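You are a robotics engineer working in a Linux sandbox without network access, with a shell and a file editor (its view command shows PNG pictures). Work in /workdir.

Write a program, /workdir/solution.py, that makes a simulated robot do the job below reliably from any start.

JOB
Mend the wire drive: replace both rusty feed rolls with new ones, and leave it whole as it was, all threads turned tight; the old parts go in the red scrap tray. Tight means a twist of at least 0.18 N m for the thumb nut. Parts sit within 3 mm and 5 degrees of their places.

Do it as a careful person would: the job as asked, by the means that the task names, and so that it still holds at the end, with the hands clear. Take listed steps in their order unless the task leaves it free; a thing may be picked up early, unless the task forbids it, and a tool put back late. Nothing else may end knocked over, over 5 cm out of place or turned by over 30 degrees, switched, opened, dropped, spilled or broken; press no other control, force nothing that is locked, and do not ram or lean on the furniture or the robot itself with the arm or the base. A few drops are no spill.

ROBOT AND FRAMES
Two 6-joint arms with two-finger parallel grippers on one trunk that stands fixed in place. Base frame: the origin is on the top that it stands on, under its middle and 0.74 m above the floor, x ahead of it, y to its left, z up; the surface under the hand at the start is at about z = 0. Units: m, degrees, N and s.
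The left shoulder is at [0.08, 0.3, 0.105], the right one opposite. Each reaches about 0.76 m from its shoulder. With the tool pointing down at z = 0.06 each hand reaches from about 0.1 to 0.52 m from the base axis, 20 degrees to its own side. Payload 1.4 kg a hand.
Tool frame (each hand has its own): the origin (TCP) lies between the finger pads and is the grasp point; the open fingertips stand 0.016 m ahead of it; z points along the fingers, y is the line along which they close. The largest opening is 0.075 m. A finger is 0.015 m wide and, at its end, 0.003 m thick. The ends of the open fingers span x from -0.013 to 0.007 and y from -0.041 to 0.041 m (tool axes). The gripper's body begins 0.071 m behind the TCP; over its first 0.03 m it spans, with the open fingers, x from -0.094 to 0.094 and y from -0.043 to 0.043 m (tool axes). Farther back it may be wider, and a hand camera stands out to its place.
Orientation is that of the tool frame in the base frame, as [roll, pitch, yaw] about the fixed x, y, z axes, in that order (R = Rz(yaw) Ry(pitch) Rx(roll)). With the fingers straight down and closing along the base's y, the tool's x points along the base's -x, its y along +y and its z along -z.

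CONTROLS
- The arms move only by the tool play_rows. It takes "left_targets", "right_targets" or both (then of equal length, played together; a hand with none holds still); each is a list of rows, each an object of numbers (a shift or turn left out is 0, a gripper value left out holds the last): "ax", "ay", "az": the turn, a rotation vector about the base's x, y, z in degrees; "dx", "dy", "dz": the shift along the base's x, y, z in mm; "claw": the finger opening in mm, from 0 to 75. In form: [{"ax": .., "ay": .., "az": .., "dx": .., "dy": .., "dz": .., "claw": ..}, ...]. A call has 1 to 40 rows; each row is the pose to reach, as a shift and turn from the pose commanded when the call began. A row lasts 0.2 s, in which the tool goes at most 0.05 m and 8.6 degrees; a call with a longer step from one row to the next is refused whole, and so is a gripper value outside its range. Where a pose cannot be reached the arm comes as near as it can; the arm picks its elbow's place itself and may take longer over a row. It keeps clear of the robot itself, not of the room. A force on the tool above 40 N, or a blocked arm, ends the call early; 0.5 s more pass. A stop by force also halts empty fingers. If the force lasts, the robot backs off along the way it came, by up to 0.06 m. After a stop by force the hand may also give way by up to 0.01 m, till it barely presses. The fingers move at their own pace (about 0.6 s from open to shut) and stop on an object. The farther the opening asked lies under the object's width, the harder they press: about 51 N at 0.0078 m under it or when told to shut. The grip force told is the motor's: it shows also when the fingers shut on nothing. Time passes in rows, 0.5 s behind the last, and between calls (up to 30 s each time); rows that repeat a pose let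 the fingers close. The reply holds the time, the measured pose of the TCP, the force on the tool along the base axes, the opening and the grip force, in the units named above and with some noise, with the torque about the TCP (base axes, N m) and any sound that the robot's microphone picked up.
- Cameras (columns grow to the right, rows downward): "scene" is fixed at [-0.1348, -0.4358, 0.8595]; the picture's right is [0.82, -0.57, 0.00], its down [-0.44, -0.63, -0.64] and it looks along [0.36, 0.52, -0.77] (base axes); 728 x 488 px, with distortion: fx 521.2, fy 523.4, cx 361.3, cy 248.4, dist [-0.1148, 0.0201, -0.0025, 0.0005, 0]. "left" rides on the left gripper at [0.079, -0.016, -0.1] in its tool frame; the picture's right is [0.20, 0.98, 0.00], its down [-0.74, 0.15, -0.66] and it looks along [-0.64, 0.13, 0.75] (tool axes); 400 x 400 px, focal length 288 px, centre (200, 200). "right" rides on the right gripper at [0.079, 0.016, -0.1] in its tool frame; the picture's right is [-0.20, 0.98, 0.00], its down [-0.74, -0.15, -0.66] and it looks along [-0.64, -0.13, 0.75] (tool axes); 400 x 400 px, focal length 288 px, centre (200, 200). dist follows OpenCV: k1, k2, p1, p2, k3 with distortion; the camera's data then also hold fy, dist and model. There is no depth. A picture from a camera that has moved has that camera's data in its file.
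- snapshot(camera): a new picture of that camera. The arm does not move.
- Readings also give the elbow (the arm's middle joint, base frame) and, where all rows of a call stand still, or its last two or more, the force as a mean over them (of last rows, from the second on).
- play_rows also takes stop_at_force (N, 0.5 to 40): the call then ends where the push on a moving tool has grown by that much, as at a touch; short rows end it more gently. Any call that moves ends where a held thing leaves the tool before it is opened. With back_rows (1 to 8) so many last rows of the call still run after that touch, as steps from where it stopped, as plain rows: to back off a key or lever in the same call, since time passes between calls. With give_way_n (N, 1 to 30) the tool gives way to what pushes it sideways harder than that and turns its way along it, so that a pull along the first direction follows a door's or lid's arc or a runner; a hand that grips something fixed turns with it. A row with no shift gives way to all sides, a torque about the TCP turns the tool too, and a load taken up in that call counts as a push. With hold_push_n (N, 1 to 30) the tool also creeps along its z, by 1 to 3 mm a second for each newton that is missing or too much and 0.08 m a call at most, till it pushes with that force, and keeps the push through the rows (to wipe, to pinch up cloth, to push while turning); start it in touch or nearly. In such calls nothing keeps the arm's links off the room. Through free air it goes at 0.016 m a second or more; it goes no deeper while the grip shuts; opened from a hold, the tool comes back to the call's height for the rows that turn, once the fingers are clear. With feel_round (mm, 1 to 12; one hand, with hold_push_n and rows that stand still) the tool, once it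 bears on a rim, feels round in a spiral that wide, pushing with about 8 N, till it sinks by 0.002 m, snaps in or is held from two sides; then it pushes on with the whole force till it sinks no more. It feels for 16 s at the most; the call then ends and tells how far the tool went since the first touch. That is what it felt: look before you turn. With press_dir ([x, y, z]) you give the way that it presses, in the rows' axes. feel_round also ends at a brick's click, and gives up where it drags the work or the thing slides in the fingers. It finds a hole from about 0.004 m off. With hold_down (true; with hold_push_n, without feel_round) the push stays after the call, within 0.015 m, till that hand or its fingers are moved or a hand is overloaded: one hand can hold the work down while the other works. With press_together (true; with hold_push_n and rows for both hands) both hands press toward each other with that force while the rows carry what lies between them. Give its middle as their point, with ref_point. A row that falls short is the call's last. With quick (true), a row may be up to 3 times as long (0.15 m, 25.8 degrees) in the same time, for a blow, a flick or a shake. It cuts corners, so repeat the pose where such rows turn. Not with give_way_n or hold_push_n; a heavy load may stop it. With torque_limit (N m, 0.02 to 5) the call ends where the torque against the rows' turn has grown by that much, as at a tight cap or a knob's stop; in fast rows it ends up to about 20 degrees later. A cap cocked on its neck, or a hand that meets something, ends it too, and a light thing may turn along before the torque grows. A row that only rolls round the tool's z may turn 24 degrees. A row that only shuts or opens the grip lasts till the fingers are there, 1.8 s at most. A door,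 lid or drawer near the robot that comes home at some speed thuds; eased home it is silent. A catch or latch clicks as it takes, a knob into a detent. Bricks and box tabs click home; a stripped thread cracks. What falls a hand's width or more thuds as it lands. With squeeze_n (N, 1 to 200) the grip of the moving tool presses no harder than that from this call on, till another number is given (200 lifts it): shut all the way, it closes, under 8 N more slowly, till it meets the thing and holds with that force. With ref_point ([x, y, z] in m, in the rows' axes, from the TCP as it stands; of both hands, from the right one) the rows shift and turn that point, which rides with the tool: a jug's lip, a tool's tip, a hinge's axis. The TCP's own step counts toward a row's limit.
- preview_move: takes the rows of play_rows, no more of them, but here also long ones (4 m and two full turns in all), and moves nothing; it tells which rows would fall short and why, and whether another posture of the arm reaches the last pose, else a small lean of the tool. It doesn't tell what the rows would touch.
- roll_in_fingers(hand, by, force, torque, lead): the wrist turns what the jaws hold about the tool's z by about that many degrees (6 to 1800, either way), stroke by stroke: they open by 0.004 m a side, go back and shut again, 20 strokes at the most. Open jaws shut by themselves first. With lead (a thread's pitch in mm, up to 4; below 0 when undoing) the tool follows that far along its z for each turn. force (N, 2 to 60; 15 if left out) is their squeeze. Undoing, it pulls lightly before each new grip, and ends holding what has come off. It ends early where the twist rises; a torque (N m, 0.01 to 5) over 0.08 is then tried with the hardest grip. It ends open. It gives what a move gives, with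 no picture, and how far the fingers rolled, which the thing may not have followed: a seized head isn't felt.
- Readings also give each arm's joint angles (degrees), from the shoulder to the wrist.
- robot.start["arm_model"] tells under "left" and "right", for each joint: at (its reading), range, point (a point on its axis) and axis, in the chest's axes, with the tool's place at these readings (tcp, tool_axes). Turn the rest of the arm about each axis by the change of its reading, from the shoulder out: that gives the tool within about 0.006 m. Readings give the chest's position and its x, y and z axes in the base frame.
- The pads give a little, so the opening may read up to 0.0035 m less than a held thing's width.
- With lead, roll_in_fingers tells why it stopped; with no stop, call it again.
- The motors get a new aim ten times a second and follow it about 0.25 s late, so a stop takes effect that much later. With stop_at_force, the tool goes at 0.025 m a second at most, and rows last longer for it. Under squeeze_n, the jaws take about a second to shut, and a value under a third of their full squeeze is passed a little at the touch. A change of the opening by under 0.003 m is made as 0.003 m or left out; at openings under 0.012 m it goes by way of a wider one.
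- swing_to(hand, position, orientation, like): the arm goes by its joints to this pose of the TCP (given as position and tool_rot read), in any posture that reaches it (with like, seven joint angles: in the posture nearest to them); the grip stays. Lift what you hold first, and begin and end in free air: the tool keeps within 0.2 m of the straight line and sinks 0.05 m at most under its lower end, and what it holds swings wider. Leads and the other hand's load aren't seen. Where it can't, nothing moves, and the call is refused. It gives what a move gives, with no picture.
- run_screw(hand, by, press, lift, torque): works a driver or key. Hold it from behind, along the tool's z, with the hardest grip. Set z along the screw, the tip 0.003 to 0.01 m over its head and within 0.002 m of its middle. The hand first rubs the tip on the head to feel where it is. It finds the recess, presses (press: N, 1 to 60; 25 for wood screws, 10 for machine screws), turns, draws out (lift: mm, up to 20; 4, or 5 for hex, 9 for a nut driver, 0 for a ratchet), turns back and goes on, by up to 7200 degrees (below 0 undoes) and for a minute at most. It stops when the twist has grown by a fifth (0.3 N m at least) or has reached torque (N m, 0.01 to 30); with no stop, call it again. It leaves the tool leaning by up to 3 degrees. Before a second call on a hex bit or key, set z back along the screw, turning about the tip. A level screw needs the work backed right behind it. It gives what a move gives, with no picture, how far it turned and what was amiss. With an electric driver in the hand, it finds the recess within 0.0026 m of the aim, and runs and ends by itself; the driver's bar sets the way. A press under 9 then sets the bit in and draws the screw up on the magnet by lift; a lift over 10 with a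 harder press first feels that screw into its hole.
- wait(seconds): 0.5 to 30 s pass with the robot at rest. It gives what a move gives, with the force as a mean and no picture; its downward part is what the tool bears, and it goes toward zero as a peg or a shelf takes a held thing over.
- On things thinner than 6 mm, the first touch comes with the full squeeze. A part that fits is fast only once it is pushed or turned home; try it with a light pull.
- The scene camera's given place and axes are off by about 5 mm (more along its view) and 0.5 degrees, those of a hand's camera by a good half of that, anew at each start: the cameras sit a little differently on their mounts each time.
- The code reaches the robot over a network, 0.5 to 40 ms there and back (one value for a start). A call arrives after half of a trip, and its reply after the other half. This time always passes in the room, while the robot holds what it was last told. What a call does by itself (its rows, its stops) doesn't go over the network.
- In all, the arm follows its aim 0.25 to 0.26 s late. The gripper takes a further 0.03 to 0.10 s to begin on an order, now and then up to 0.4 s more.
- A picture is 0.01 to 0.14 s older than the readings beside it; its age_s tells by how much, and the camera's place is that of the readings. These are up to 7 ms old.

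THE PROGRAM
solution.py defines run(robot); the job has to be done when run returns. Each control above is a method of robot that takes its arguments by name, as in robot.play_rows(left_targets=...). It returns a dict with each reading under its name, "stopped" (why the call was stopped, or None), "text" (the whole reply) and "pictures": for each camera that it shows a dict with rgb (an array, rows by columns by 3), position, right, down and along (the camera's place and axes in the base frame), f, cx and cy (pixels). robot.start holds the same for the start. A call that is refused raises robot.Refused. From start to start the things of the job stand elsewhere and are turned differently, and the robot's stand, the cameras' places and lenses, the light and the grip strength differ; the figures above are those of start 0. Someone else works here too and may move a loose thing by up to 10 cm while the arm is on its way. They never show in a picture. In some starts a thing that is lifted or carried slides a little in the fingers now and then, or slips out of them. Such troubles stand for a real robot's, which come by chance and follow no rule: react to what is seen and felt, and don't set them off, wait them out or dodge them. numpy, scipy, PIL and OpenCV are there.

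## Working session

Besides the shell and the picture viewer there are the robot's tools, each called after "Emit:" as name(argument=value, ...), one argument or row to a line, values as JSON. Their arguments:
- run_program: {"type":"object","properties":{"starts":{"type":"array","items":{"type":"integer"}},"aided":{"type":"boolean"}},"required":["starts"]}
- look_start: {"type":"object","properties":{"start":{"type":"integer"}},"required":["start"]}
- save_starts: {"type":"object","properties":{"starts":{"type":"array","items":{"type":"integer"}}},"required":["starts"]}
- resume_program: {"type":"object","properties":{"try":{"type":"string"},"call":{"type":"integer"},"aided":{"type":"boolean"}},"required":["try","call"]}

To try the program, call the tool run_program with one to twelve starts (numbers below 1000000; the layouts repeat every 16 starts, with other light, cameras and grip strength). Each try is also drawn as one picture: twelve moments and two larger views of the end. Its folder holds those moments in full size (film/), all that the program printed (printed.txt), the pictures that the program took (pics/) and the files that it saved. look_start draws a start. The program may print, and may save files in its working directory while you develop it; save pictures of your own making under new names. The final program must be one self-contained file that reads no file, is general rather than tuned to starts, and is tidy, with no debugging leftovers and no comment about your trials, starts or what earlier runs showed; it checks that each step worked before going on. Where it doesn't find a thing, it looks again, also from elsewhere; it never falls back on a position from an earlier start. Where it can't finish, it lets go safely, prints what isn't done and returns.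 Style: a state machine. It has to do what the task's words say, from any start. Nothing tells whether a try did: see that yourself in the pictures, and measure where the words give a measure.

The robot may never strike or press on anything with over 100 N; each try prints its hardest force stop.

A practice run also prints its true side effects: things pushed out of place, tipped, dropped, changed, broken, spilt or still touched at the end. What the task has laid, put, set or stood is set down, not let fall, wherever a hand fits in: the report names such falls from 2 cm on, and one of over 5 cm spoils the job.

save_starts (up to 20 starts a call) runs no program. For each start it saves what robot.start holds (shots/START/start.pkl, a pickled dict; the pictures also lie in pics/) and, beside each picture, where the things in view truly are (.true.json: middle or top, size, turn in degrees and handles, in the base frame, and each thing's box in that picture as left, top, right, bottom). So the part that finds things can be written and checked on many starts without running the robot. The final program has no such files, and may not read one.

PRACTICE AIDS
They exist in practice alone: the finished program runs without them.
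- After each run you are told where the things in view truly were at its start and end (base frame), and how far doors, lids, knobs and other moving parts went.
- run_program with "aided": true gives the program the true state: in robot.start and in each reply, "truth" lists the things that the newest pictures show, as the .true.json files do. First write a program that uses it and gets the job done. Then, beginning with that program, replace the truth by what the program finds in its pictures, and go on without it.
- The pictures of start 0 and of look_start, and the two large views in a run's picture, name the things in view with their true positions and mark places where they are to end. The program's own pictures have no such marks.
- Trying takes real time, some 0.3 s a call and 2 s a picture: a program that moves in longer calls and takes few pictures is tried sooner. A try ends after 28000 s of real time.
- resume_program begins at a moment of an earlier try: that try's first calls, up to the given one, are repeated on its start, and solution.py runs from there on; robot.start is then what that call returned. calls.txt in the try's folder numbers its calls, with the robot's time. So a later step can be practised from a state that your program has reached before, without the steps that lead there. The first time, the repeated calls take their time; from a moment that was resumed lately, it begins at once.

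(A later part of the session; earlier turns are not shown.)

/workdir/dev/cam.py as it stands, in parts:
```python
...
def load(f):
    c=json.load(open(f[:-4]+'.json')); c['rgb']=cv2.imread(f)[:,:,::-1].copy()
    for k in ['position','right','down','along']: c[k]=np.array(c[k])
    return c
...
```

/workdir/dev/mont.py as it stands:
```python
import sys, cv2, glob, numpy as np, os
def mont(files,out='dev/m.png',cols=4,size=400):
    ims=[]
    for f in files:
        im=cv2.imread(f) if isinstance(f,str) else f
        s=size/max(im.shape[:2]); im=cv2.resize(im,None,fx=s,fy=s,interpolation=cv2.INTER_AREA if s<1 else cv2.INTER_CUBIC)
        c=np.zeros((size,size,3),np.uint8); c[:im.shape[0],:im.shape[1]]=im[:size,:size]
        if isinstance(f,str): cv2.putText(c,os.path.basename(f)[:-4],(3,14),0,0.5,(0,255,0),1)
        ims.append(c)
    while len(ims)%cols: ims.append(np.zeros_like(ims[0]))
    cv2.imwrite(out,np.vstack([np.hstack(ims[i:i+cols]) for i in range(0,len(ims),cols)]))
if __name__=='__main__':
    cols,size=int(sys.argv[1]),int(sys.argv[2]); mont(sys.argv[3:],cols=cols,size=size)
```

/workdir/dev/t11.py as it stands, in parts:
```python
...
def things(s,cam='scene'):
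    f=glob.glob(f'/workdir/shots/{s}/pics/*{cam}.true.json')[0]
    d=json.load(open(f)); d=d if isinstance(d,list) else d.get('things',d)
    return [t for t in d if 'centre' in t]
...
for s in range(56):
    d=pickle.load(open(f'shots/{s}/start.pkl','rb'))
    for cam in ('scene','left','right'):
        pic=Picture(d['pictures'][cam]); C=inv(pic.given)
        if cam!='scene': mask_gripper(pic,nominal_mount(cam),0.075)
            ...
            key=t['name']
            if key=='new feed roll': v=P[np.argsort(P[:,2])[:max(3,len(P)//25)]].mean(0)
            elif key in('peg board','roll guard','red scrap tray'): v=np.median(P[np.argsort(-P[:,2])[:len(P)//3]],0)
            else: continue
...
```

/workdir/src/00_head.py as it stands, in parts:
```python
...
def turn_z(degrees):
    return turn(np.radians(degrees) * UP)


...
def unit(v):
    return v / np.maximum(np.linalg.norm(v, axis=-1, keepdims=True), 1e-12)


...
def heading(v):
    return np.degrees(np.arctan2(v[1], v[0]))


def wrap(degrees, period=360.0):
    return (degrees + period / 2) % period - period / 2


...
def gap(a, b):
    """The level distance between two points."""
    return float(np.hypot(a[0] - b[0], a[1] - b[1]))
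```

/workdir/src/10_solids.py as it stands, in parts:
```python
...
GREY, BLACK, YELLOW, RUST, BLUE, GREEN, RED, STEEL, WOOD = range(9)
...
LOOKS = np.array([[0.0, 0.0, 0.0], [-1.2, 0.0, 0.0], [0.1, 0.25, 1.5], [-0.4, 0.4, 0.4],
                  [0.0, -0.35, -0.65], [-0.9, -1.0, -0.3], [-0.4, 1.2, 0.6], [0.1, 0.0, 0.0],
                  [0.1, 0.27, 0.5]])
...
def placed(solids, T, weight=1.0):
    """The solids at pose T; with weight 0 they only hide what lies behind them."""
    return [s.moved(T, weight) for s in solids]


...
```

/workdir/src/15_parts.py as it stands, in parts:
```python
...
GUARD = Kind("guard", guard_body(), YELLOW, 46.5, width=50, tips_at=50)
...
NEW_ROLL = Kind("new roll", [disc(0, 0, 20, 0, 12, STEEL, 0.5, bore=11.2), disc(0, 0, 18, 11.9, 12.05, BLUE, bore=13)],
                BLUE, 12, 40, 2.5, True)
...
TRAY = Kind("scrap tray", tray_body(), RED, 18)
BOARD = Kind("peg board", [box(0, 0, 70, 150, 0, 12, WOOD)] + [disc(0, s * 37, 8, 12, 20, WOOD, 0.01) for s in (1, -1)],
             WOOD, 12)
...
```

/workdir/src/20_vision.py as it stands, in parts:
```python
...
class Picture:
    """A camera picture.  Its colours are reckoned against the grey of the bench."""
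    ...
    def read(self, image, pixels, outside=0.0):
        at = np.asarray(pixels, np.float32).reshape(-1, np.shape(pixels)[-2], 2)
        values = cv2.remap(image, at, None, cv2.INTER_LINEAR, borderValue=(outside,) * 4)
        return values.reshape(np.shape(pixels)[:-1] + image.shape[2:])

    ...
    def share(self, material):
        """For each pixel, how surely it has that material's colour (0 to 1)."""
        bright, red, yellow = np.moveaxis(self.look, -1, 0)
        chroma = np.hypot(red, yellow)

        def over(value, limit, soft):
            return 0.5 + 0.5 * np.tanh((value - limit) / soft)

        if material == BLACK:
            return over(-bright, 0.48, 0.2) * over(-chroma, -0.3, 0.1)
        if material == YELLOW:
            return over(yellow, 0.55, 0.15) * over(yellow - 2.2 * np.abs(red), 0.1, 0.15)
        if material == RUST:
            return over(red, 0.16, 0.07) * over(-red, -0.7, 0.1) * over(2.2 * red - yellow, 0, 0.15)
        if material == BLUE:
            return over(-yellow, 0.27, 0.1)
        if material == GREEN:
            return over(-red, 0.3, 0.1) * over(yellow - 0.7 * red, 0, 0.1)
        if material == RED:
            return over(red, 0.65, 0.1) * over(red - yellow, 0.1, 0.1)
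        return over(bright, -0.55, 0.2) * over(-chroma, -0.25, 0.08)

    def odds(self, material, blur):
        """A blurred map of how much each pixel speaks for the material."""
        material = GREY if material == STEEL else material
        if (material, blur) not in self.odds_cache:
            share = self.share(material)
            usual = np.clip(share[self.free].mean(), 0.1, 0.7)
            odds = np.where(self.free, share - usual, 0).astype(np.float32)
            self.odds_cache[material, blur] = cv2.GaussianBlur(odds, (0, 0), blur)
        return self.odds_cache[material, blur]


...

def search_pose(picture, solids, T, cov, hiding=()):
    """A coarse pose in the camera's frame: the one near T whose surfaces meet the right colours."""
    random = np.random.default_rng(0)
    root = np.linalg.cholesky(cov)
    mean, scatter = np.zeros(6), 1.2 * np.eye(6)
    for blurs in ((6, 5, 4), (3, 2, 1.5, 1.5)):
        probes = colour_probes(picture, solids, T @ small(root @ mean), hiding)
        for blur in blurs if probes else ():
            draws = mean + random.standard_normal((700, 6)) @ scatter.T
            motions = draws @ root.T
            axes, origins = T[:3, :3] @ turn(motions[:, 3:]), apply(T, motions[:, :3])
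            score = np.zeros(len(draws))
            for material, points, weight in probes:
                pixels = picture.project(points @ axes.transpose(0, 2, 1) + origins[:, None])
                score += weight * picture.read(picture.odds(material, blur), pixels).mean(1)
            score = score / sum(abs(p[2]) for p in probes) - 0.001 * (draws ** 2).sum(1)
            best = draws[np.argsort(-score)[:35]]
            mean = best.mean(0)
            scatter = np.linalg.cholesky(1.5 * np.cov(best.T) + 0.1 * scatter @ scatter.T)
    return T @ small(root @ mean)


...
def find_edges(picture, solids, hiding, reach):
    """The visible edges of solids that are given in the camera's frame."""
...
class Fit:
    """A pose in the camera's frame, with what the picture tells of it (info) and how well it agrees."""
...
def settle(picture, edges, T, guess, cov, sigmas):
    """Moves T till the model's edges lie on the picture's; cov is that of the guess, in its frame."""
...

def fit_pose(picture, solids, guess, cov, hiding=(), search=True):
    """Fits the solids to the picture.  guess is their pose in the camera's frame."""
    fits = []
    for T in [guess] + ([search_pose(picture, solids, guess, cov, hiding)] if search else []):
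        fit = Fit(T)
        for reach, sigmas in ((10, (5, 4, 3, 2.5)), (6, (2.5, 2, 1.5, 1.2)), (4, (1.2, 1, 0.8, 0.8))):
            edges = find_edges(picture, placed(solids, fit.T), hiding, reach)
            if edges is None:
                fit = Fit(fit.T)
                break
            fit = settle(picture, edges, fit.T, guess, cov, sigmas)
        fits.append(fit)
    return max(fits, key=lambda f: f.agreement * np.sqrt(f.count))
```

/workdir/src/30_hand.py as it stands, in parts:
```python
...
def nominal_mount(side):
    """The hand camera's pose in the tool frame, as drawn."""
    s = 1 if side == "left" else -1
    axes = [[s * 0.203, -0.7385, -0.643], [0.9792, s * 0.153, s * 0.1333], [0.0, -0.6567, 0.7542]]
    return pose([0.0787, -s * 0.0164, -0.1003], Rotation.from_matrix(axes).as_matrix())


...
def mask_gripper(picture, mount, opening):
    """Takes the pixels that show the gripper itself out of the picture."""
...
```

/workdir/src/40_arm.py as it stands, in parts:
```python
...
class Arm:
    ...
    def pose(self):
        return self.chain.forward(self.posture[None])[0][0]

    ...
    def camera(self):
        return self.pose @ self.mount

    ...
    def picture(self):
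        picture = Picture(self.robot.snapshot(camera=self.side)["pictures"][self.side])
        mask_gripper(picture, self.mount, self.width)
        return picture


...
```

```bash
cd /workdir; cat > dev/t12.py <<'EOF'
exec(open('dev/lib.py').read())
ims=[]
for f,side in [('004_start0/pics/035_left','left'),('004_start0/pics/094_right','right'),('004_start0/pics/062_left','left'),('007_start0/pics/158_left','left'),('007_start0/pics/165_left','left'),('008_start0/pics/180_left','left'),('003_start0/pics/027_left','left'),('003_start0/pics/020_left','left')]:
    rgb=cv2.imread('runs/'+f+'.png')[...,::-1]
    pic=Picture(dict(rgb=rgb,f=287.9,cx=200,cy=200,position=[0,0,0],right=[1,0,0],down=[0,1,0],along=[0,0,1])); mask_gripper(pic,nominal_mount(side),0.075)
    b,r,y=np.moveaxis(pic.look,-1,0); ch=np.hypot(r,y); hue=np.degrees(np.arctan2(y,r))
    m=pic.free&(ch>0.22); h,e=np.histogram(hue[m],np.arange(-180,181,5))
    print(f,[(int(a),int(n),round(float(np.median(ch[m&(hue>=a)&(hue<a+5)])),2),round(float(np.median(b[m&(hue>=a)&(hue<a+5)])),1)) for a,n in zip(e,h) if n>200])
    ims.append(rgb[...,::-1].copy())
mont(ims,cols=4,size=400)
EOF
python3 dev/t12.py
```

```text
004_start0/pics/035_left [(-125, 490, 0.8, 0.0), (-120, 305, 0.56, 0.1), (40, 286, 0.3, -1.1), (45, 1619, 0.42, -0.6), (50, 645, 0.43, -0.7), (60, 627, 0.5, 0.1), (65, 239, 0.35, -0.4), (70, 657, 0.69, -0.4), (75, 480, 0.9, -0.2)]
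004_start0/pics/094_right [(-165, 273, 0.33, -0.3), (-160, 850, 0.39, -0.6), (-125, 359, 0.84, -0.1), (45, 1124, 0.38, -0.7), (60, 684, 0.42, 0.2), (65, 308, 0.32, -0.1), (70, 661, 0.67, -0.1), (75, 2231, 1.28, -0.1), (80, 655, 1.39, -0.0)]
004_start0/pics/062_left [(-165, 1824, 0.54, -0.9), (-160, 4170, 0.72, -1.0), (-130, 369, 0.56, -0.9), (-125, 331, 0.46, -0.8), (-120, 240, 0.41, 0.1), (35, 364, 0.34, -0.2), (40, 1226, 0.39, -0.4), (45, 1007, 0.41, -0.8), (50, 394, 0.43, -0.9), (60, 310, 0.38, 0.0), (65, 265, 0.34, -0.2), (70, 731, 0.63, -0.0), (75, 2212, 1.17, -0.0)]
007_start0/pics/158_left [(-170, 221, 0.32, -0.5), (-165, 1429, 0.48, -0.8), (-160, 2401, 0.52, -0.9), (25, 5930, 1.05, -0.2), (30, 2563, 1.08, -0.3)]
007_start0/pics/165_left [(-125, 385, 0.8, 0.0), (40, 464, 0.29, -1.0), (45, 3258, 0.39, -0.6), (50, 1698, 0.42, -0.6), (65, 292, 0.35, -0.4), (70, 843, 0.74, -0.5), (75, 1355, 0.98, -0.1)]
008_start0/pics/180_left [(25, 20862, 1.02, -0.4), (30, 8019, 1.02, -0.3), (40, 613, 0.3, -0.8), (45, 3072, 0.41, -0.6), (50, 1023, 0.44, -0.6)]
003_start0/pics/027_left [(-165, 776, 0.48, -0.8), (-160, 4177, 0.7, -0.8), (25, 2587, 1.07, -0.7), (30, 1177, 0.99, -0.6), (60, 811, 0.28, -0.8), (65, 1244, 0.36, -0.9), (70, 1968, 0.67, -0.5), (75, 23094, 1.23, 0.0), (80, 15789, 1.48, 0.1)]
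003_start0/pics/020_left [(-120, 286, 0.63, -0.0), (40, 487, 0.44, -0.4), (55, 547, 0.25, -0.9), (60, 1245, 0.29, -0.9), (65, 1679, 0.39, -1.0), (70, 2970, 0.75, -0.7), (75, 34861, 1.24, -0.1), (80, 2481, 1.49, -0.1)]
```

View /workdir/dev/m.png

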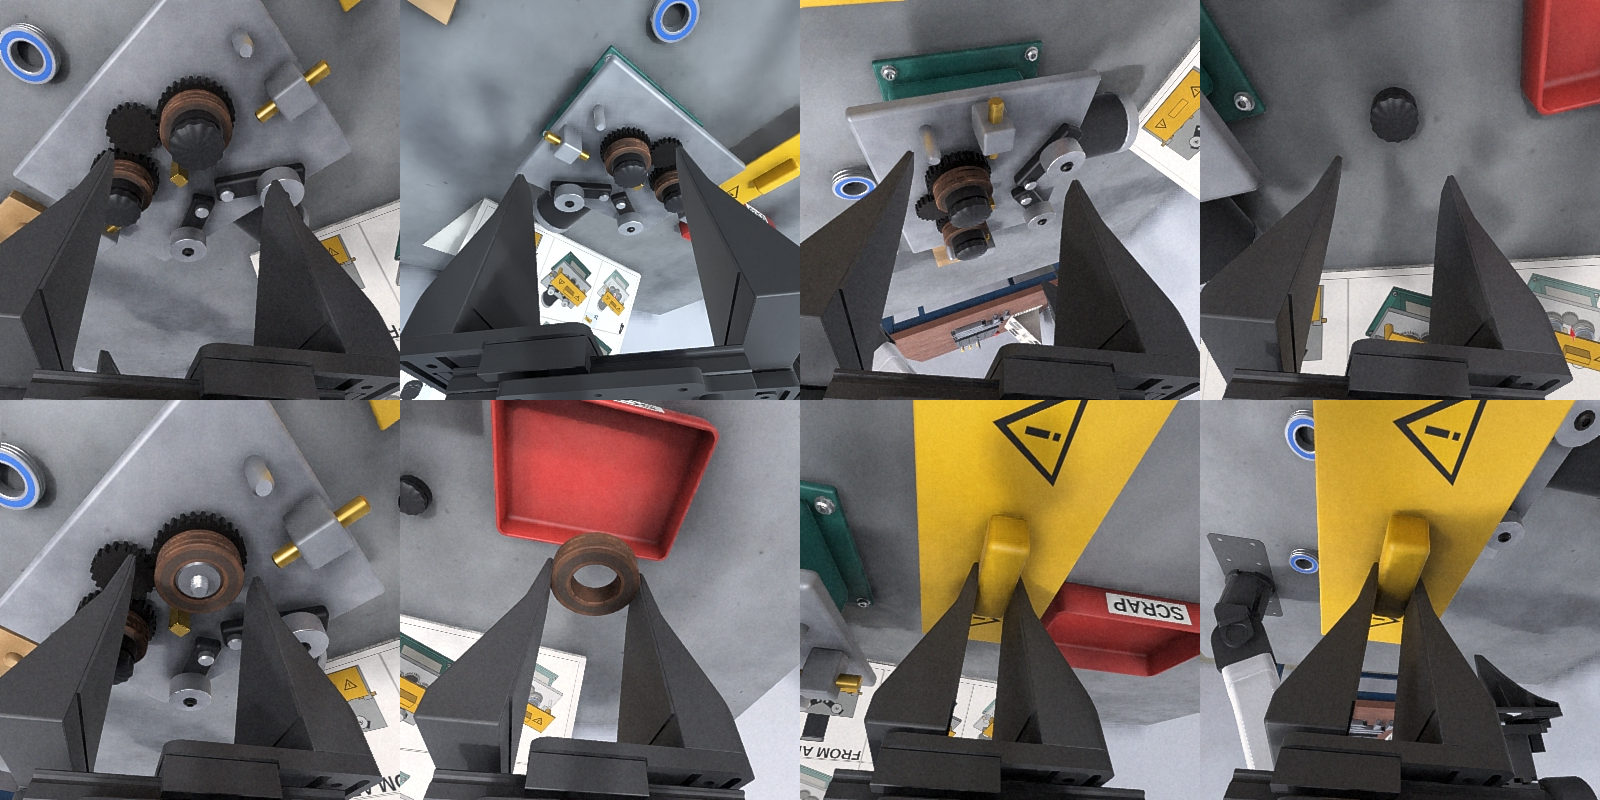

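```bash
cd /workdir; python3 - <<'EOF'
s=open('src/10_solids.py').read()
a=s.index('LOOKS = '); b=s.index('ALONG_X')
s=s[:a]+'''LOOKS = np.array([[0.0, 0.0, 0.0], [-1.2, 0.0, 0.0], [-0.05, 0.27, 1.3], [-0.6, 0.29, 0.31], [-0.1, -0.4, -0.65],
                  [-0.9, -0.56, -0.21], [-0.35, 0.92, 0.52], [0.1, 0.0, 0.0], [0.1, 0.23, 0.44]])
# Of the coloured materials: the least chroma, and how far the hue may stray (degrees).
TINTS = {YELLOW: (0.58, 10), RUST: (0.23, 9), BLUE: (0.25, 18), GREEN: (0.25, 16), RED: (0.6, 10), WOOD: (0.29, 7)}
'''+s[b:]
open('src/10_solids.py','w').write(s)
s=open('src/20_vision.py').read()
a=s.index('        if material == BLACK:'); b=s.index('    def odds(')
s=s[:a]+'''        if material in TINTS:
            least, stray = TINTS[material]
            off_hue = np.abs(wrap(np.degrees(np.arctan2(yellow, red)) - heading(LOOKS[material, 1:])))
            return over(chroma, least, least / 4) * over(-off_hue, -stray, stray / 3)
        if material == BLACK:
            return over(-bright, 0.55, 0.2) * over(-chroma, -0.22, 0.08)
        return over(bright, -0.55, 0.2) * over(-chroma, -0.25, 0.08)

'''+s[b:]
s=s.replace('''def search_pose(picture, solids, T, cov, hiding=()):''','''def search_pose(picture, solids, T, cov, hiding, seed):''').replace('''colours."""
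    random = np.random.default_rng(0)''','''colours."""
    random = np.random.default_rng(seed)''')
a=s.index('def fit_pose')
s=s[:a]+'''def fit_pose(picture, solids, guess, cov, hiding=(), searches=1):
    """Fits the solids to the picture.  guess is their pose in the camera's frame."""
    fits = []
    for attempt in range(searches + 1):
        fit = Fit(search_pose(picture, solids, guess, cov, hiding, attempt) if attempt else guess)
        for reach, sigmas in ((10, (5, 4, 3, 2.5)), (6, (2.5, 2, 1.5, 1.2)), (4, (1.2, 1, 0.8, 0.8))):
            edges = find_edges(picture, placed(solids, fit.T), hiding, reach)
            if edges is None:
                fit = Fit(fit.T)
                break
            fit = settle(picture, edges, fit.T, guess, cov, sigmas)
        fits.append(fit)
        if attempt and max(f.agreement for f in fits) > 0.72:
            break
    return max(fits, key=lambda f: f.agreement * np.sqrt(f.count))


def patches(picture, camera, kind, height):
    """Patches of the kind's colour and about its size, as poses on a level plane, the largest first."""
    shown = (picture.share(kind.colour) > 0.5) & picture.free
    labels, count = ndimage.label(ndimage.binary_dilation(shown, iterations=2))
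    longest = np.ptp(kind.hull[:, :2], axis=0).max()
    found = []
    for label, window in enumerate(ndimage.find_objects(labels), 1):
        rows, columns = np.nonzero((labels[window] == label) & shown[window])
        if len(rows) < 10:
            continue
        rays = picture.rays(np.c_[columns + window[1].start, rows + window[0].start]) @ camera[:3, :3].T
        if (unit(rays)[:, 2] > -0.15).any():
            continue
        depth = (height - camera[2, 3]) / rays[:, 2]
        points = camera[:3, 3] + rays * depth[:, None]
        area = np.sum((depth / picture.focal[0]) ** 2 / -rays[:, 2])
        middle, sides, angle = cv2.minAreaRect(points[:, :2].astype(np.float32))
        if 0.45 * longest < max(sides) < 1.25 * longest + 0.02 and area > 0.05 * longest ** 2 and on_bench(middle):
            found.append((area, pose([*middle, height - kind.top], turn_z(angle + 90 * (sides[0] > sides[1])))))
    return [T for _, T in sorted(found, key=lambda f: -f[0])]


'''
open('src/20_vision.py','w').write(s)
s=open('src/15_parts.py').read()
s+='''def on_bench(point):
    """Whether a point lies on the part of the bench where the hands can work."""
    return -0.02 < point[0] < 0.53 and abs(point[1]) < 0.65


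'''
open('src/15_parts.py','w').write(s)
EOF
cat > dev/t13.py <<'EOF'
exec(open('dev/lib.py').read())
import json
def things(s,cam='scene'):
    f=glob.glob(f'/workdir/shots/{s}/pics/*{cam}.true.json')[0]
    d=json.load(open(f)); d=d if isinstance(d,list) else d.get('things',d)
    return [t for t in d if 'centre' in t]
stat={}
for s in range(56):
    d=pickle.load(open(f'shots/{s}/start.pkl','rb')); pic=Picture(d['pictures']['scene']); T=things(s); txt=''
    for kind,name,h in ((GUARD,'roll guard',0.1245),(NEW_ROLL,'new feed roll',0.012),(TRAY,'red scrap tray',0.018),(BOARD,'peg board',0.012)):
        P=patches(pic,pic.given,kind,h); true=[t for t in T if t['name']==name]
        e=[min([gap(p[:3,3],t['centre']) for t in true]+[9]) for p in P]
        st=stat.setdefault(name,[0,0,0,[]]); st[0]+=len(true); st[1]+=sum(x<0.05 for x in e); st[2]+=sum(x>=0.05 for x in e); st[3]+=[x for x in e if x<0.05]
        for p,x in zip(P,e):
            if x>0.05: txt+=' false %s %s'%(name,p[:2,3])
        if kind is GUARD and (not P or e[0]>0.015 or abs(wrap(heading(P[0][:,0]),180))>5): txt+=' guard %s'%([(round(x*1e3),round(wrap(heading(p[:,0]),180))) for p,x in zip(P,e)])
    if txt: print(s,txt)
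for k,v in stat.items(): print(k,v[:3],np.percentile(v[3],[50,90,100])*1e3)
EOF
python3 dev/t13.py
```

```text
0  false new feed roll [0.01 0.09] false new feed roll [0.02 0.05] false new feed roll [ 0.04 -0.01] false peg board [ 0.26 -0.32] false peg board [ 0.25 -0.2 ]
1  guard [(17, 0)] false new feed roll [0.11 0.61] false new feed roll [0.06 0.53] false new feed roll [0.03 0.45] false new feed roll [0.02 0.38] false new feed roll [0.09 0.63] false new feed roll [0.17 0.49] false new feed roll [0.11 0.65] false new feed roll [0.03 0.14]
2  false roll guard [0.45 0.13]
3  false roll guard [ 0.47 -0.01] false roll guard [0.49 0.11] guard [(28, 0), (180, -38), (233, -37)] false red scrap tray [0.33 0.36]
4  false roll guard [0.21 0.  ] false roll guard [ 0.27 -0.28] false roll guard [0.41 0.03] guard [(58, -1), (327, -53), (174, -31)] false peg board [ 0.23 -0.28]
5  false roll guard [ 0.5 -0.1]
6  false roll guard [0.36 0.09] guard [(203, 57)] false peg board [ 0.26 -0.33]
7  guard [(25, -1)]
8  false roll guard [0.47 0.02]
9  false roll guard [ 0.45 -0.19]
10  guard [(25, 2)]
11  false roll guard [ 0.36 -0.  ] guard [(30, 0), (198, 6)]
12  false roll guard [ 0.4  -0.02] guard [(137, 46)]
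14  false new feed roll [ 0.12 -0.63]
15  false roll guard [ 0.49 -0.15]
16  false roll guard [0.51 0.08] false roll guard [ 0.42 -0.07] guard [(16, 1), (286, -27), (199, -10)]
17  false roll guard [ 0.27 -0.1 ] false roll guard [ 0.5  -0.01] false roll guard [ 0.37 -0.28] guard [(50, 0), (216, -32), (244, -69)]
18  false roll guard [0.37 0.06] false roll guard [ 0.27 -0.12] false roll guard [0.36 0.17] guard [(181, -25), (190, -59), (215, -24)] false peg board [ 0.23 -0.13]
20  false roll guard [ 0.46 -0.03] false roll guard [0.47 0.09] guard [(16, 0), (233, -27), (239, -26)]
21  false roll guard [ 0.5  -0.12]
22  guard [(16, -1)] false red scrap tray [0.37 0.26]
23  false new feed roll [0. 0.]
24  false roll guard [0.46 0.03] false new feed roll [0.07 0.25]
25  guard [] false peg board [ 0.44 -0.23]
26  false roll guard [ 0.45 -0.1 ]
27  false roll guard [0.44 0.12] false new feed roll [0.07 0.28]
28  false roll guard [0.48 0.12] false roll guard [0.36 0.13] guard [(295, 40), (242, 28)] false peg board [ 0.5  -0.36]
29  false roll guard [0.42 0.12] guard [(255, 50)]
30  false roll guard [ 0.35 -0.04] guard [(79, 42)] false peg board [ 0.38 -0.12]
32  false roll guard [0.51 0.1 ] false peg board [ 0.24 -0.2 ]
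33  false peg board [ 0.31 -0.26]
34  false roll guard [0.36 0.04] false roll guard [ 0.25 -0.14] false roll guard [0.35 0.14] guard [(171, -27), (200, -60), (188, -26)] false peg board [ 0.24 -0.14]
35  false roll guard [ 0.45 -0.02] false roll guard [0.48 0.09] guard [(45, -1), (165, -38), (211, -35)]
36  false roll guard [ 0.39 -0.08] false roll guard [0.4  0.04] guard [(33, -2), (193, -37), (165, -35)]
37  false roll guard [ 0.43 -0.09] guard [(20, 0), (140, 18)]
39  false roll guard [0.48 0.23] guard [(25, 0), (231, -5)] false new feed roll [ 0.01 -0.  ]
40  false roll guard [0.47 0.03]
41  false roll guard [ 0.51 -0.2 ]
42  false roll guard [ 0.46 -0.08] guard [(27, -1), (175, -1)] false red scrap tray [0.37 0.28]
43  false roll guard [ 0.36 -0.03]
45  false roll guard [0.52 0.08]
46  false roll guard [ 0.46 -0.16]
48  false roll guard [0.51 0.1 ] false roll guard [ 0.42 -0.06]
49  false roll guard [ 0.52 -0.08]
50  false roll guard [0.38 0.06] false roll guard [ 0.28 -0.12] false roll guard [0.37 0.17] guard [(46, -2), (192, -25), (194, -62), (216, -23)] false peg board [ 0.25 -0.12]
51  false roll guard [ 0.22 -0.17] guard [(178, -78)] false red scrap tray [0.34 0.38] false peg board [ 0.3  -0.32]
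52  false roll guard [ 0.39 -0.06] false roll guard [0.4  0.06] guard [(32, -1), (186, -36), (165, -34)]
53  false roll guard [0.39 0.07] false roll guard [0.35 0.17] guard [(50, 0), (196, 71), (282, 74)] false peg board [ 0.5  -0.15]
54  guard [(24, 0)] false new feed roll [0.01 0.01]
55  false new feed roll [-0.    0.01] false peg board [ 0.3  -0.23]
roll guard [56, 45, 58] [13.02 31.32 49.89]
new feed roll [108, 87, 18] [11.03 21.58 33.04]
red scrap tray [56, 44, 4] [13.9  30.77 47.11]
peg board [56, 46, 15] [18.19 45.55 49.66]
```

```bash
cd /workdir && ls -la . src dev && cat src/00_head.py src/10_solids.py src/15_parts.py
```

```text
.:
total 72
drwxr-xr-x  8 agent agent  4096 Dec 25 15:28 .
drwxr-xr-x 22 root  root   4096 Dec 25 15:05 ..
drwxr-xr-x  2 agent agent  4096 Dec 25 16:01 dev
drwxr-xr-x  2 agent agent  4096 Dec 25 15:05 pics
drwxr-xr-x 17 agent agent  4096 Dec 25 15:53 runs
drwxr-xr-x 58 agent agent  4096 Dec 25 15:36 shots
-rw-r--r--  1 agent agent 40190 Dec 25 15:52 solution.py
drwxr-xr-x  2 agent agent  4096 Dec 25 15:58 src
drwxr-xr-x  3 agent agent  4096 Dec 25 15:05 start0

dev:
total 13560
drwxr-xr-x 2 agent agent    4096 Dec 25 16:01 .
drwxr-xr-x 8 agent agent    4096 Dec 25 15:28 ..
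-rw-r--r-- 1 agent agent     702 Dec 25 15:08 a.py
-rw-r--r-- 1 agent agent    1231 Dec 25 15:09 b.py
-rw-r--r-- 1 agent agent    2739 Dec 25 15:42 ba.py
-rw-r--r-- 1 agent agent    2497 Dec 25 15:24 base.py
-rw-r--r-- 1 agent agent     676 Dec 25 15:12 c.py
-rw-r--r-- 1 agent agent 1197757 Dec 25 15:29 c1.png
-rw-r--r-- 1 agent agent  881097 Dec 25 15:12 c2.png
-rw-r--r-- 1 agent agent  755193 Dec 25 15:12 c3.png
-rw-r--r-- 1 agent agent     373 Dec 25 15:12 cam.py
-rw-r--r-- 1 agent agent     554 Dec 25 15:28 chk.py
-rw-r--r-- 1 agent agent     222 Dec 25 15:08 crop.py
-rw-r--r-- 1 agent agent     712 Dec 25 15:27 d.py
-rw-r--r-- 1 agent agent    1157 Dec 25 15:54 dbg.py
-rw-r--r-- 1 agent agent    1106 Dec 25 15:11 e1.py
-rw-r--r-- 1 agent agent     987 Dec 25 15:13 e2.py
-rw-r--r-- 1 agent agent    1084 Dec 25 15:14 e3.py
-rw-r--r-- 1 agent agent     448 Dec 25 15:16 e4.py
-rw-r--r-- 1 agent agent     701 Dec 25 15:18 e5.py
-rw-r--r-- 1 agent agent    1347 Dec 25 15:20 e6.py
-rw-r--r-- 1 agent agent     799 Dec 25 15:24 e7.py
-rw-r--r-- 1 agent agent    1195 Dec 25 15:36 e8.py
-rw-r--r-- 1 agent agent    1091 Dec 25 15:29 f1.py
-rw-r--r-- 1 agent agent   18903 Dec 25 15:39 fing.pkl
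-rw-r--r-- 1 agent agent    4247 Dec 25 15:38 fing.py
-rw-r--r-- 1 agent agent    1502 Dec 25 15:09 kin.py
-rw-r--r-- 1 agent agent    1267 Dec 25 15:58 lib.py
-rw-r--r-- 1 agent agent 2076655 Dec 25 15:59 m.png
-rw-r--r-- 1 agent agent 2008767 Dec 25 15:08 m0.png
-rw-r--r-- 1 agent agent 2003005 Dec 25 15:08 m1.png
-rw-r--r-- 1 agent agent 1852302 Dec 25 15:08 m2.png
-rw-r--r-- 1 agent agent 1971089 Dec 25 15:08 m3.png
-rwxr-xr-x 1 agent agent     156 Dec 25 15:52 mk.sh
-rw-r--r-- 1 agent agent    2177 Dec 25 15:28 model0.py
-rw-r--r-- 1 agent agent     765 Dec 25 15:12 mont.py
-rw-r--r-- 1 agent agent  788324 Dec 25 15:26 o.png
-rw-r--r-- 1 agent agent     906 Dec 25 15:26 ortho.py
-rw-r--r-- 1 agent agent    1818 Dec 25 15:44 p1.pkl
-rw-r--r-- 1 agent agent     674 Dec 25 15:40 t1.py
-rw-r--r-- 1 agent agent    1939 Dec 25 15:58 t10.py
-rw-r--r-- 1 agent agent    1265 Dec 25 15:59 t11.py
-rw-r--r-- 1 agent agent     936 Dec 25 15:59 t12.py
-rw-r--r-- 1 agent agent    1214 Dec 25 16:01 t13.py
-rw-r--r-- 1 agent agent     803 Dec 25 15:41 t2.py
-rw-r--r-- 1 agent agent    1203 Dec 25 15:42 t3.py
-rw-r--r-- 1 agent agent    1269 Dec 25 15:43 t4.py
-rw-r--r-- 1 agent agent    1182 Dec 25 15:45 t5.py
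-rw-r--r-- 1 agent agent    1744 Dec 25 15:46 t6.py
-rw-r--r-- 1 agent agent    1806 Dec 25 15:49 t7.py
-rw-r--r-- 1 agent agent     721 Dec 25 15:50 t8.py
-rw-r--r-- 1 agent agent    1100 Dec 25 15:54 t9.py
-rw-r--r-- 1 agent agent    1427 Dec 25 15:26 tri.py
-rw-r--r-- 1 agent agent  119957 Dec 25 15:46 views.pkl
-rw-r--r-- 1 agent agent    2463 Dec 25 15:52 x1.py

src:
total 64
drwxr-xr-x 2 agent agent  4096 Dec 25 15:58 .
drwxr-xr-x 8 agent agent  4096 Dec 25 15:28 ..
-rw-r--r-- 1 agent agent  2239 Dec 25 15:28 00_head.py
-rw-r--r-- 1 agent agent  5941 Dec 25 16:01 10_solids.py
-rw-r--r-- 1 agent agent  3596 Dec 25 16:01 15_parts.py
-rw-r--r-- 1 agent agent 15409 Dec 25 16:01 20_vision.py
-rw-r--r-- 1 agent agent  4470 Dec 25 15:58 30_hand.py
-rw-r--r-- 1 agent agent  9784 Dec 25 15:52 40_arm.py
-rw-r--r-- 1 agent agent  3659 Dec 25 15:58 45_plan.py
"""Replace the two feed rolls of the wire drive.

The program is a state machine (see Job at the end).  The hand cameras are the
measuring instruments: solid models of the drive and of its parts are fitted to
the edges in their pictures, which gives the true pose of the hand beside the
drive and of whatever the hand is about to take or already holds.
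"""
import cv2
import numpy as np
from scipy import ndimage
from scipy.spatial.transform import Rotation

MM = 1e-3
UP = np.array([0.0, 0.0, 1.0])


# ---------------------------------------------------------------------------
# Poses (4 x 4 matrices)
# ---------------------------------------------------------------------------

def pose(position=(0, 0, 0), axes=None):
    T = np.eye(4)
    T[:3, 3] = position
    if axes is not None:
        T[:3, :3] = axes
    return T


def inv(T):
    return pose(-T[:3, :3].T @ T[:3, 3], T[:3, :3].T)


def apply(T, points):
    return np.asarray(points) @ T[:3, :3].T + T[:3, 3]


def turn(rotvec):
    return Rotation.from_rotvec(rotvec).as_matrix()


def turn_z(degrees):
    return turn(np.radians(degrees) * UP)


def rotvec(axes):
    return Rotation.from_matrix(axes).as_rotvec()


def small(v):
    """The pose of a shift v[:3] and a turn v[3:]."""
    return pose(v[:3], turn(v[3:]))


def unsmall(T):
    return np.r_[T[:3, 3], rotvec(T[:3, :3])]


def shifted(T, shift):
    return pose(T[:3, 3] + shift, T[:3, :3])


def turned_about(T, point, axes):
    return pose(point + axes @ (T[:3, 3] - point), axes @ T[:3, :3])


def unit(v):
    return v / np.maximum(np.linalg.norm(v, axis=-1, keepdims=True), 1e-12)


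def turn_between(a, b):
    """The shortest turn that takes direction a to direction b."""
    axis = np.cross(a, b)
    return turn(unit(axis) * np.arctan2(np.linalg.norm(axis), a @ b))


def angle_between(a, b):
    return np.degrees(np.arctan2(np.linalg.norm(np.cross(a, b)), a @ b))


def heading(v):
    return np.degrees(np.arctan2(v[1], v[0]))


def wrap(degrees, period=360.0):
    return (degrees + period / 2) % period - period / 2


def flat(v):
    return np.array([v[0], v[1], 0.0])


def gap(a, b):
    """The level distance between two points."""
    return float(np.hypot(a[0] - b[0], a[1] - b[1]))


# ---------------------------------------------------------------------------
# Solid models
# ---------------------------------------------------------------------------

GREY, BLACK, YELLOW, RUST, BLUE, GREEN, RED, STEEL, WOOD = range(9)
# Look of each material beside the grey bench: log brightness, redness, yellowness.
LOOKS = np.array([[0.0, 0.0, 0.0], [-1.2, 0.0, 0.0], [-0.05, 0.27, 1.3], [-0.6, 0.29, 0.31], [-0.1, -0.4, -0.65],
                  [-0.9, -0.56, -0.21], [-0.35, 0.92, 0.52], [0.1, 0.0, 0.0], [0.1, 0.23, 0.44]])
# Of the coloured materials: the least chroma, and how far the hue may stray (degrees).
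TINTS = {YELLOW: (0.58, 10), RUST: (0.23, 9), BLUE: (0.25, 18), GREEN: (0.25, 16), RED: (0.6, 10), WOOD: (0.29, 7)}
ALONG_X = turn([0, np.pi / 2, 0])
ALONG_Y = turn([np.pi / 2, 0, 0])


class Solid:
    """A box, or a tube about its own z.  Sizes are half sizes; of a tube: radius, bore, length."""

    def __init__(self, is_box, frame, size, material, weight):
        self.is_box, self.frame, self.size = is_box, frame, np.asarray(size, float)
        self.material, self.weight = material, weight

    def moved(self, T, weight=1.0):
        return Solid(self.is_box, T @ self.frame, self.size, self.material, self.weight * weight)

    def hit(self, origin, rays):
        """How far each ray goes till it meets the solid (inf if it misses), and the face met."""
        o = (origin - self.frame[:3, 3]) @ self.frame[:3, :3]
        d = rays @ self.frame[:3, :3]
        d = np.where(np.abs(d) < 1e-9, 1e-9, d)
        slab_in = (-np.sign(d) * self.size - o) / d
        slab_out = (np.sign(d) * self.size - o) / d
        if self.is_box:
            near = slab_in.max(1)
            return np.where((near < slab_out.min(1)) & (near > 0), near, np.inf), slab_in.argmax(1)
        a, b, c = d[:, 0] ** 2 + d[:, 1] ** 2, d[:, :2] @ o[:2], o[:2] @ o[:2]
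        root = b * b - a * (c - self.size[0] ** 2)
        half = np.sqrt(np.maximum(root, 0))
        near = np.maximum((-b - half) / a, slab_in[:, 2])
        far = np.minimum((-b + half) / a, slab_out[:, 2])
        face = np.where(near > slab_in[:, 2], 0, 2)
        if self.size[1] > 0:
            in_bore = a * near ** 2 + 2 * b * near + c < self.size[1] ** 2
            wall = (-b + np.sqrt(np.maximum(b * b - a * (c - self.size[1] ** 2), 0))) / a
            near, face = np.where(in_bore, wall, near), np.where(in_bore, 1, face)
        return np.where((root > 0) & (near < far) & (near > 0), near, np.inf), face

    def distance(self, points):
        """How far points lie from the solid, or from the room under it."""
        points = np.maximum(points, [-np.inf, -np.inf, self.frame[2, 3]])
        p = np.abs((points - self.frame[:3, 3]) @ self.frame[:3, :3])
        if self.is_box:
            out = p - self.size
        else:
            out = np.stack([np.hypot(p[..., 0], p[..., 1]), p[..., 2]], -1) - self.size[::2]
        return np.linalg.norm(np.maximum(out, 0), axis=-1) + np.minimum(out.max(-1), 0)

    def outline(self, eye, step):
        """Points along the edges and contours, their tangents, and which edge each lies on."""
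        lines, circles = [], []
        if self.is_box:
            for i in range(3):
                for s, t in ((1, 1), (1, -1), (-1, 1), (-1, -1)):
                    middle = np.roll([0.0, s, t], i) * self.size
                    lines.append((middle, np.eye(3)[i], self.size[i]))
        else:
            radius, bore, length = self.size
            circles = [(r, z) for r in (radius, bore) if r > 0 for z in (length, -length)]
            o = (eye - self.frame[:3, 3]) @ self.frame[:3, :3]
            if np.hypot(o[0], o[1]) > radius:
                spread = np.arccos(radius / np.hypot(o[0], o[1]))
                for a in np.arctan2(o[1], o[0]) + np.array([spread, -spread]):
                    lines.append((radius * np.array([np.cos(a), np.sin(a), 0]), UP, length))
        points, tangents = [np.zeros((0, 3))], [np.zeros((0, 3))]
        for middle, along, length in lines:
            n = int(2 * length / step)
            points.append(middle + np.outer((np.arange(n) - (n - 1) / 2) * step, along))
            tangents.append(np.tile(along, (n, 1)))
        for r, z in circles:
            a = np.linspace(0, 2 * np.pi, max(10, int(2 * np.pi * r / step)), endpoint=False)
            points.append(np.c_[r * np.cos(a), r * np.sin(a), np.full(len(a), z)])
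            tangents.append(np.c_[-np.sin(a), np.cos(a), np.zeros(len(a))])
        edge = np.concatenate([np.full(len(p), i) for i, p in enumerate(points)])
        return apply(self.frame, np.vstack(points)), np.vstack(tangents) @ self.frame[:3, :3].T, edge


def box(x, y, size_x, size_y, z0, z1, material, weight=1.0, yaw=0.0):
    frame = pose(np.array([x, y, (z0 + z1) / 2]) * MM, turn_z(yaw))
    return Solid(True, frame, np.array([size_x, size_y, z1 - z0]) * MM / 2, material, weight)


def disc(x, y, radius, z0, z1, material, weight=1.0, bore=0.0):
    frame = pose(np.array([x, y, (z0 + z1) / 2]) * MM)
    return Solid(False, frame, np.array([radius, bore, (z1 - z0) / 2]) * MM, material, weight)


def rod(middle, axes, radius, length, material, weight=1.0):
    return Solid(False, pose(np.array(middle) * MM, axes), np.array([radius, 0, length / 2]) * MM,
                 material, weight)


def placed(solids, T, weight=1.0):
    """The solids at pose T; with weight 0 they only hide what lies behind them."""
    return [s.moved(T, weight) for s in solids]


def cast(solids, origin, rays):
    """For each ray the depth, the index of the solid met (-1 for none) and its face."""
    depth = np.full(len(rays), np.inf)
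    index, face = np.full(len(rays), -1), np.zeros(len(rays), int)
    for i, solid in enumerate(solids):
        d, f = solid.hit(origin, rays)
        nearer = d < depth
        depth[nearer], index[nearer], face[nearer] = d[nearer], i, f[nearer]
    return depth, index, face


# ---------------------------------------------------------------------------
# The parts (mm).  The drive's frame lies on the bench under the middle of the
# guard, with x toward the motor.  A loose part's frame lies in its underside.
# ---------------------------------------------------------------------------

SHAFT_X, SHAFT_Y = 16.0, 33.0
GUARD_SEAT, ROLL_SEAT, NUT_SEAT = 78.0, 90.0, 102.0
HUB_TOP, STUD_TOP, PIN_TOP, PIN_Y = 100.0, 109.0, 102.0, 78.0


def drive_body():
    solids = [box(37.4, 0, 149.3, 189.7, 68.8, 76.2, STEEL, 0.5),
              box(36.1, 0, 9.3, 7.4, 78, 97, YELLOW),
              disc(-3.2, 0, 16.2, 78, 86.1, BLACK, 0.5),
              box(34.7, 0, 114.6, 149.4, 0, 0.1, GREEN, 0.3),
              box(32, 0, 104.6, 104.6, 0, 68.8, GREEN, 0),
              rod((125, 0, 35), ALONG_X, 28, 110, BLACK, 0)]
    for s in (1, -1):
        x, y = SHAFT_X, s * SHAFT_Y
        solids += [disc(0, s * 78.4, 3.9, 78, 101, STEEL, 0.3),
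                   box(36.2, s * 83.2, 17.1, 17.5, 78, 102.4, STEEL, 0.3),
                   rod((36.2, s * 83.3, 93.6), ALONG_Y, 3.6, 40.6, YELLOW),
                   disc(x, y, 22.9, 78, 89, BLACK, 0.5),
                   disc(x, y, 15, 89, 89.6, STEEL),
                   disc(x, y, 10.8, 89.6, 99.6, STEEL, 0.5),
                   disc(x, y, 3.2, 99.6, 108, STEEL, 0.3),
                   box(84.2, s * 32.9, 62.5, 16, 79.7, 88, BLACK, yaw=s * 60),
                   disc(72.2, s * 12.1, 4.8, 88, 92.7, STEEL),
                   disc(90.2, s * 43.3, 14.9, 88.6, 101.8, STEEL),
                   disc(90.2, s * 43.3, 4.8, 101.8, 102.7, BLACK)]
    return solids


def guard_body():
    solids = [box(0, 0, 72.2, 176.5, 46.2, 46.5, YELLOW), box(0, 0, 14.5, 49, 46.5, 64.7, YELLOW, 0.3)]
    return solids + [disc(0, s * PIN_Y, 7.5, 0, 46.2, YELLOW) for s in (1, -1)]


def tray_body():
    walls = [box(s * 53.5, 0, 3, 150, 0, 30, RED) for s in (1, -1)]
    return walls + [box(0, s * 73.5, 110, 3, 0, 30, RED) for s in (1, -1)] + [box(0, 0, 104, 144, 0, 4, RED, 0.01)]


class Kind:
    """A kind of thing: its solids, and how it is gripped (mm)."""

    def __init__(self, name, solids, colour, top, width=0.0, tips_at=0.0, is_round=False):
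        self.name, self.solids, self.colour, self.top = name, solids, colour, top * MM
        self.width, self.tips_at, self.is_round = width * MM, tips_at * MM, is_round
        self.opening = self.width + 14 * MM
        self.hull = np.vstack([s.outline(np.zeros(3), 0.012)[0] for s in solids if s.material != BLUE])


DRIVE = drive_body()
GUARD = Kind("guard", guard_body(), YELLOW, 46.5, width=50, tips_at=50)
OLD_ROLL = Kind("rusty roll", [disc(0, 0, 20, 0, 12, RUST, bore=11.2)], RUST, 12, 40, 2.5, True)
NEW_ROLL = Kind("new roll", [disc(0, 0, 20, 0, 12, STEEL, 0.5, bore=11.2), disc(0, 0, 18, 11.9, 12.05, BLUE, bore=13)],
                BLUE, 12, 40, 2.5, True)
NUT = Kind("thumb nut", [disc(0, 0, 14.4, 0, 14.4, BLACK)], BLACK, 14.4, 29, 3.5, True)
TRAY = Kind("scrap tray", tray_body(), RED, 18)
BOARD = Kind("peg board", [box(0, 0, 70, 150, 0, 12, WOOD)] + [disc(0, s * 37, 8, 12, 20, WOOD, 0.01) for s in (1, -1)],
             WOOD, 12)
MAST = [disc(0, 0, 48, 0, 100, BLACK), box(-90, 0, 200, 60, 0, 600, BLACK)]
BENCH = box(300, 0, 2000, 2000, -200, 0, GREY)
GUARD_HOME = pose([0, 0, GUARD_SEAT * MM])


def on_shaft(sign, height):
    return pose(np.array([SHAFT_X, sign * SHAFT_Y, height]) * MM)


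def on_bench(point):
    """Whether a point lies on the part of the bench where the hands can work."""
    return -0.02 < point[0] < 0.53 and abs(point[1]) < 0.65
```

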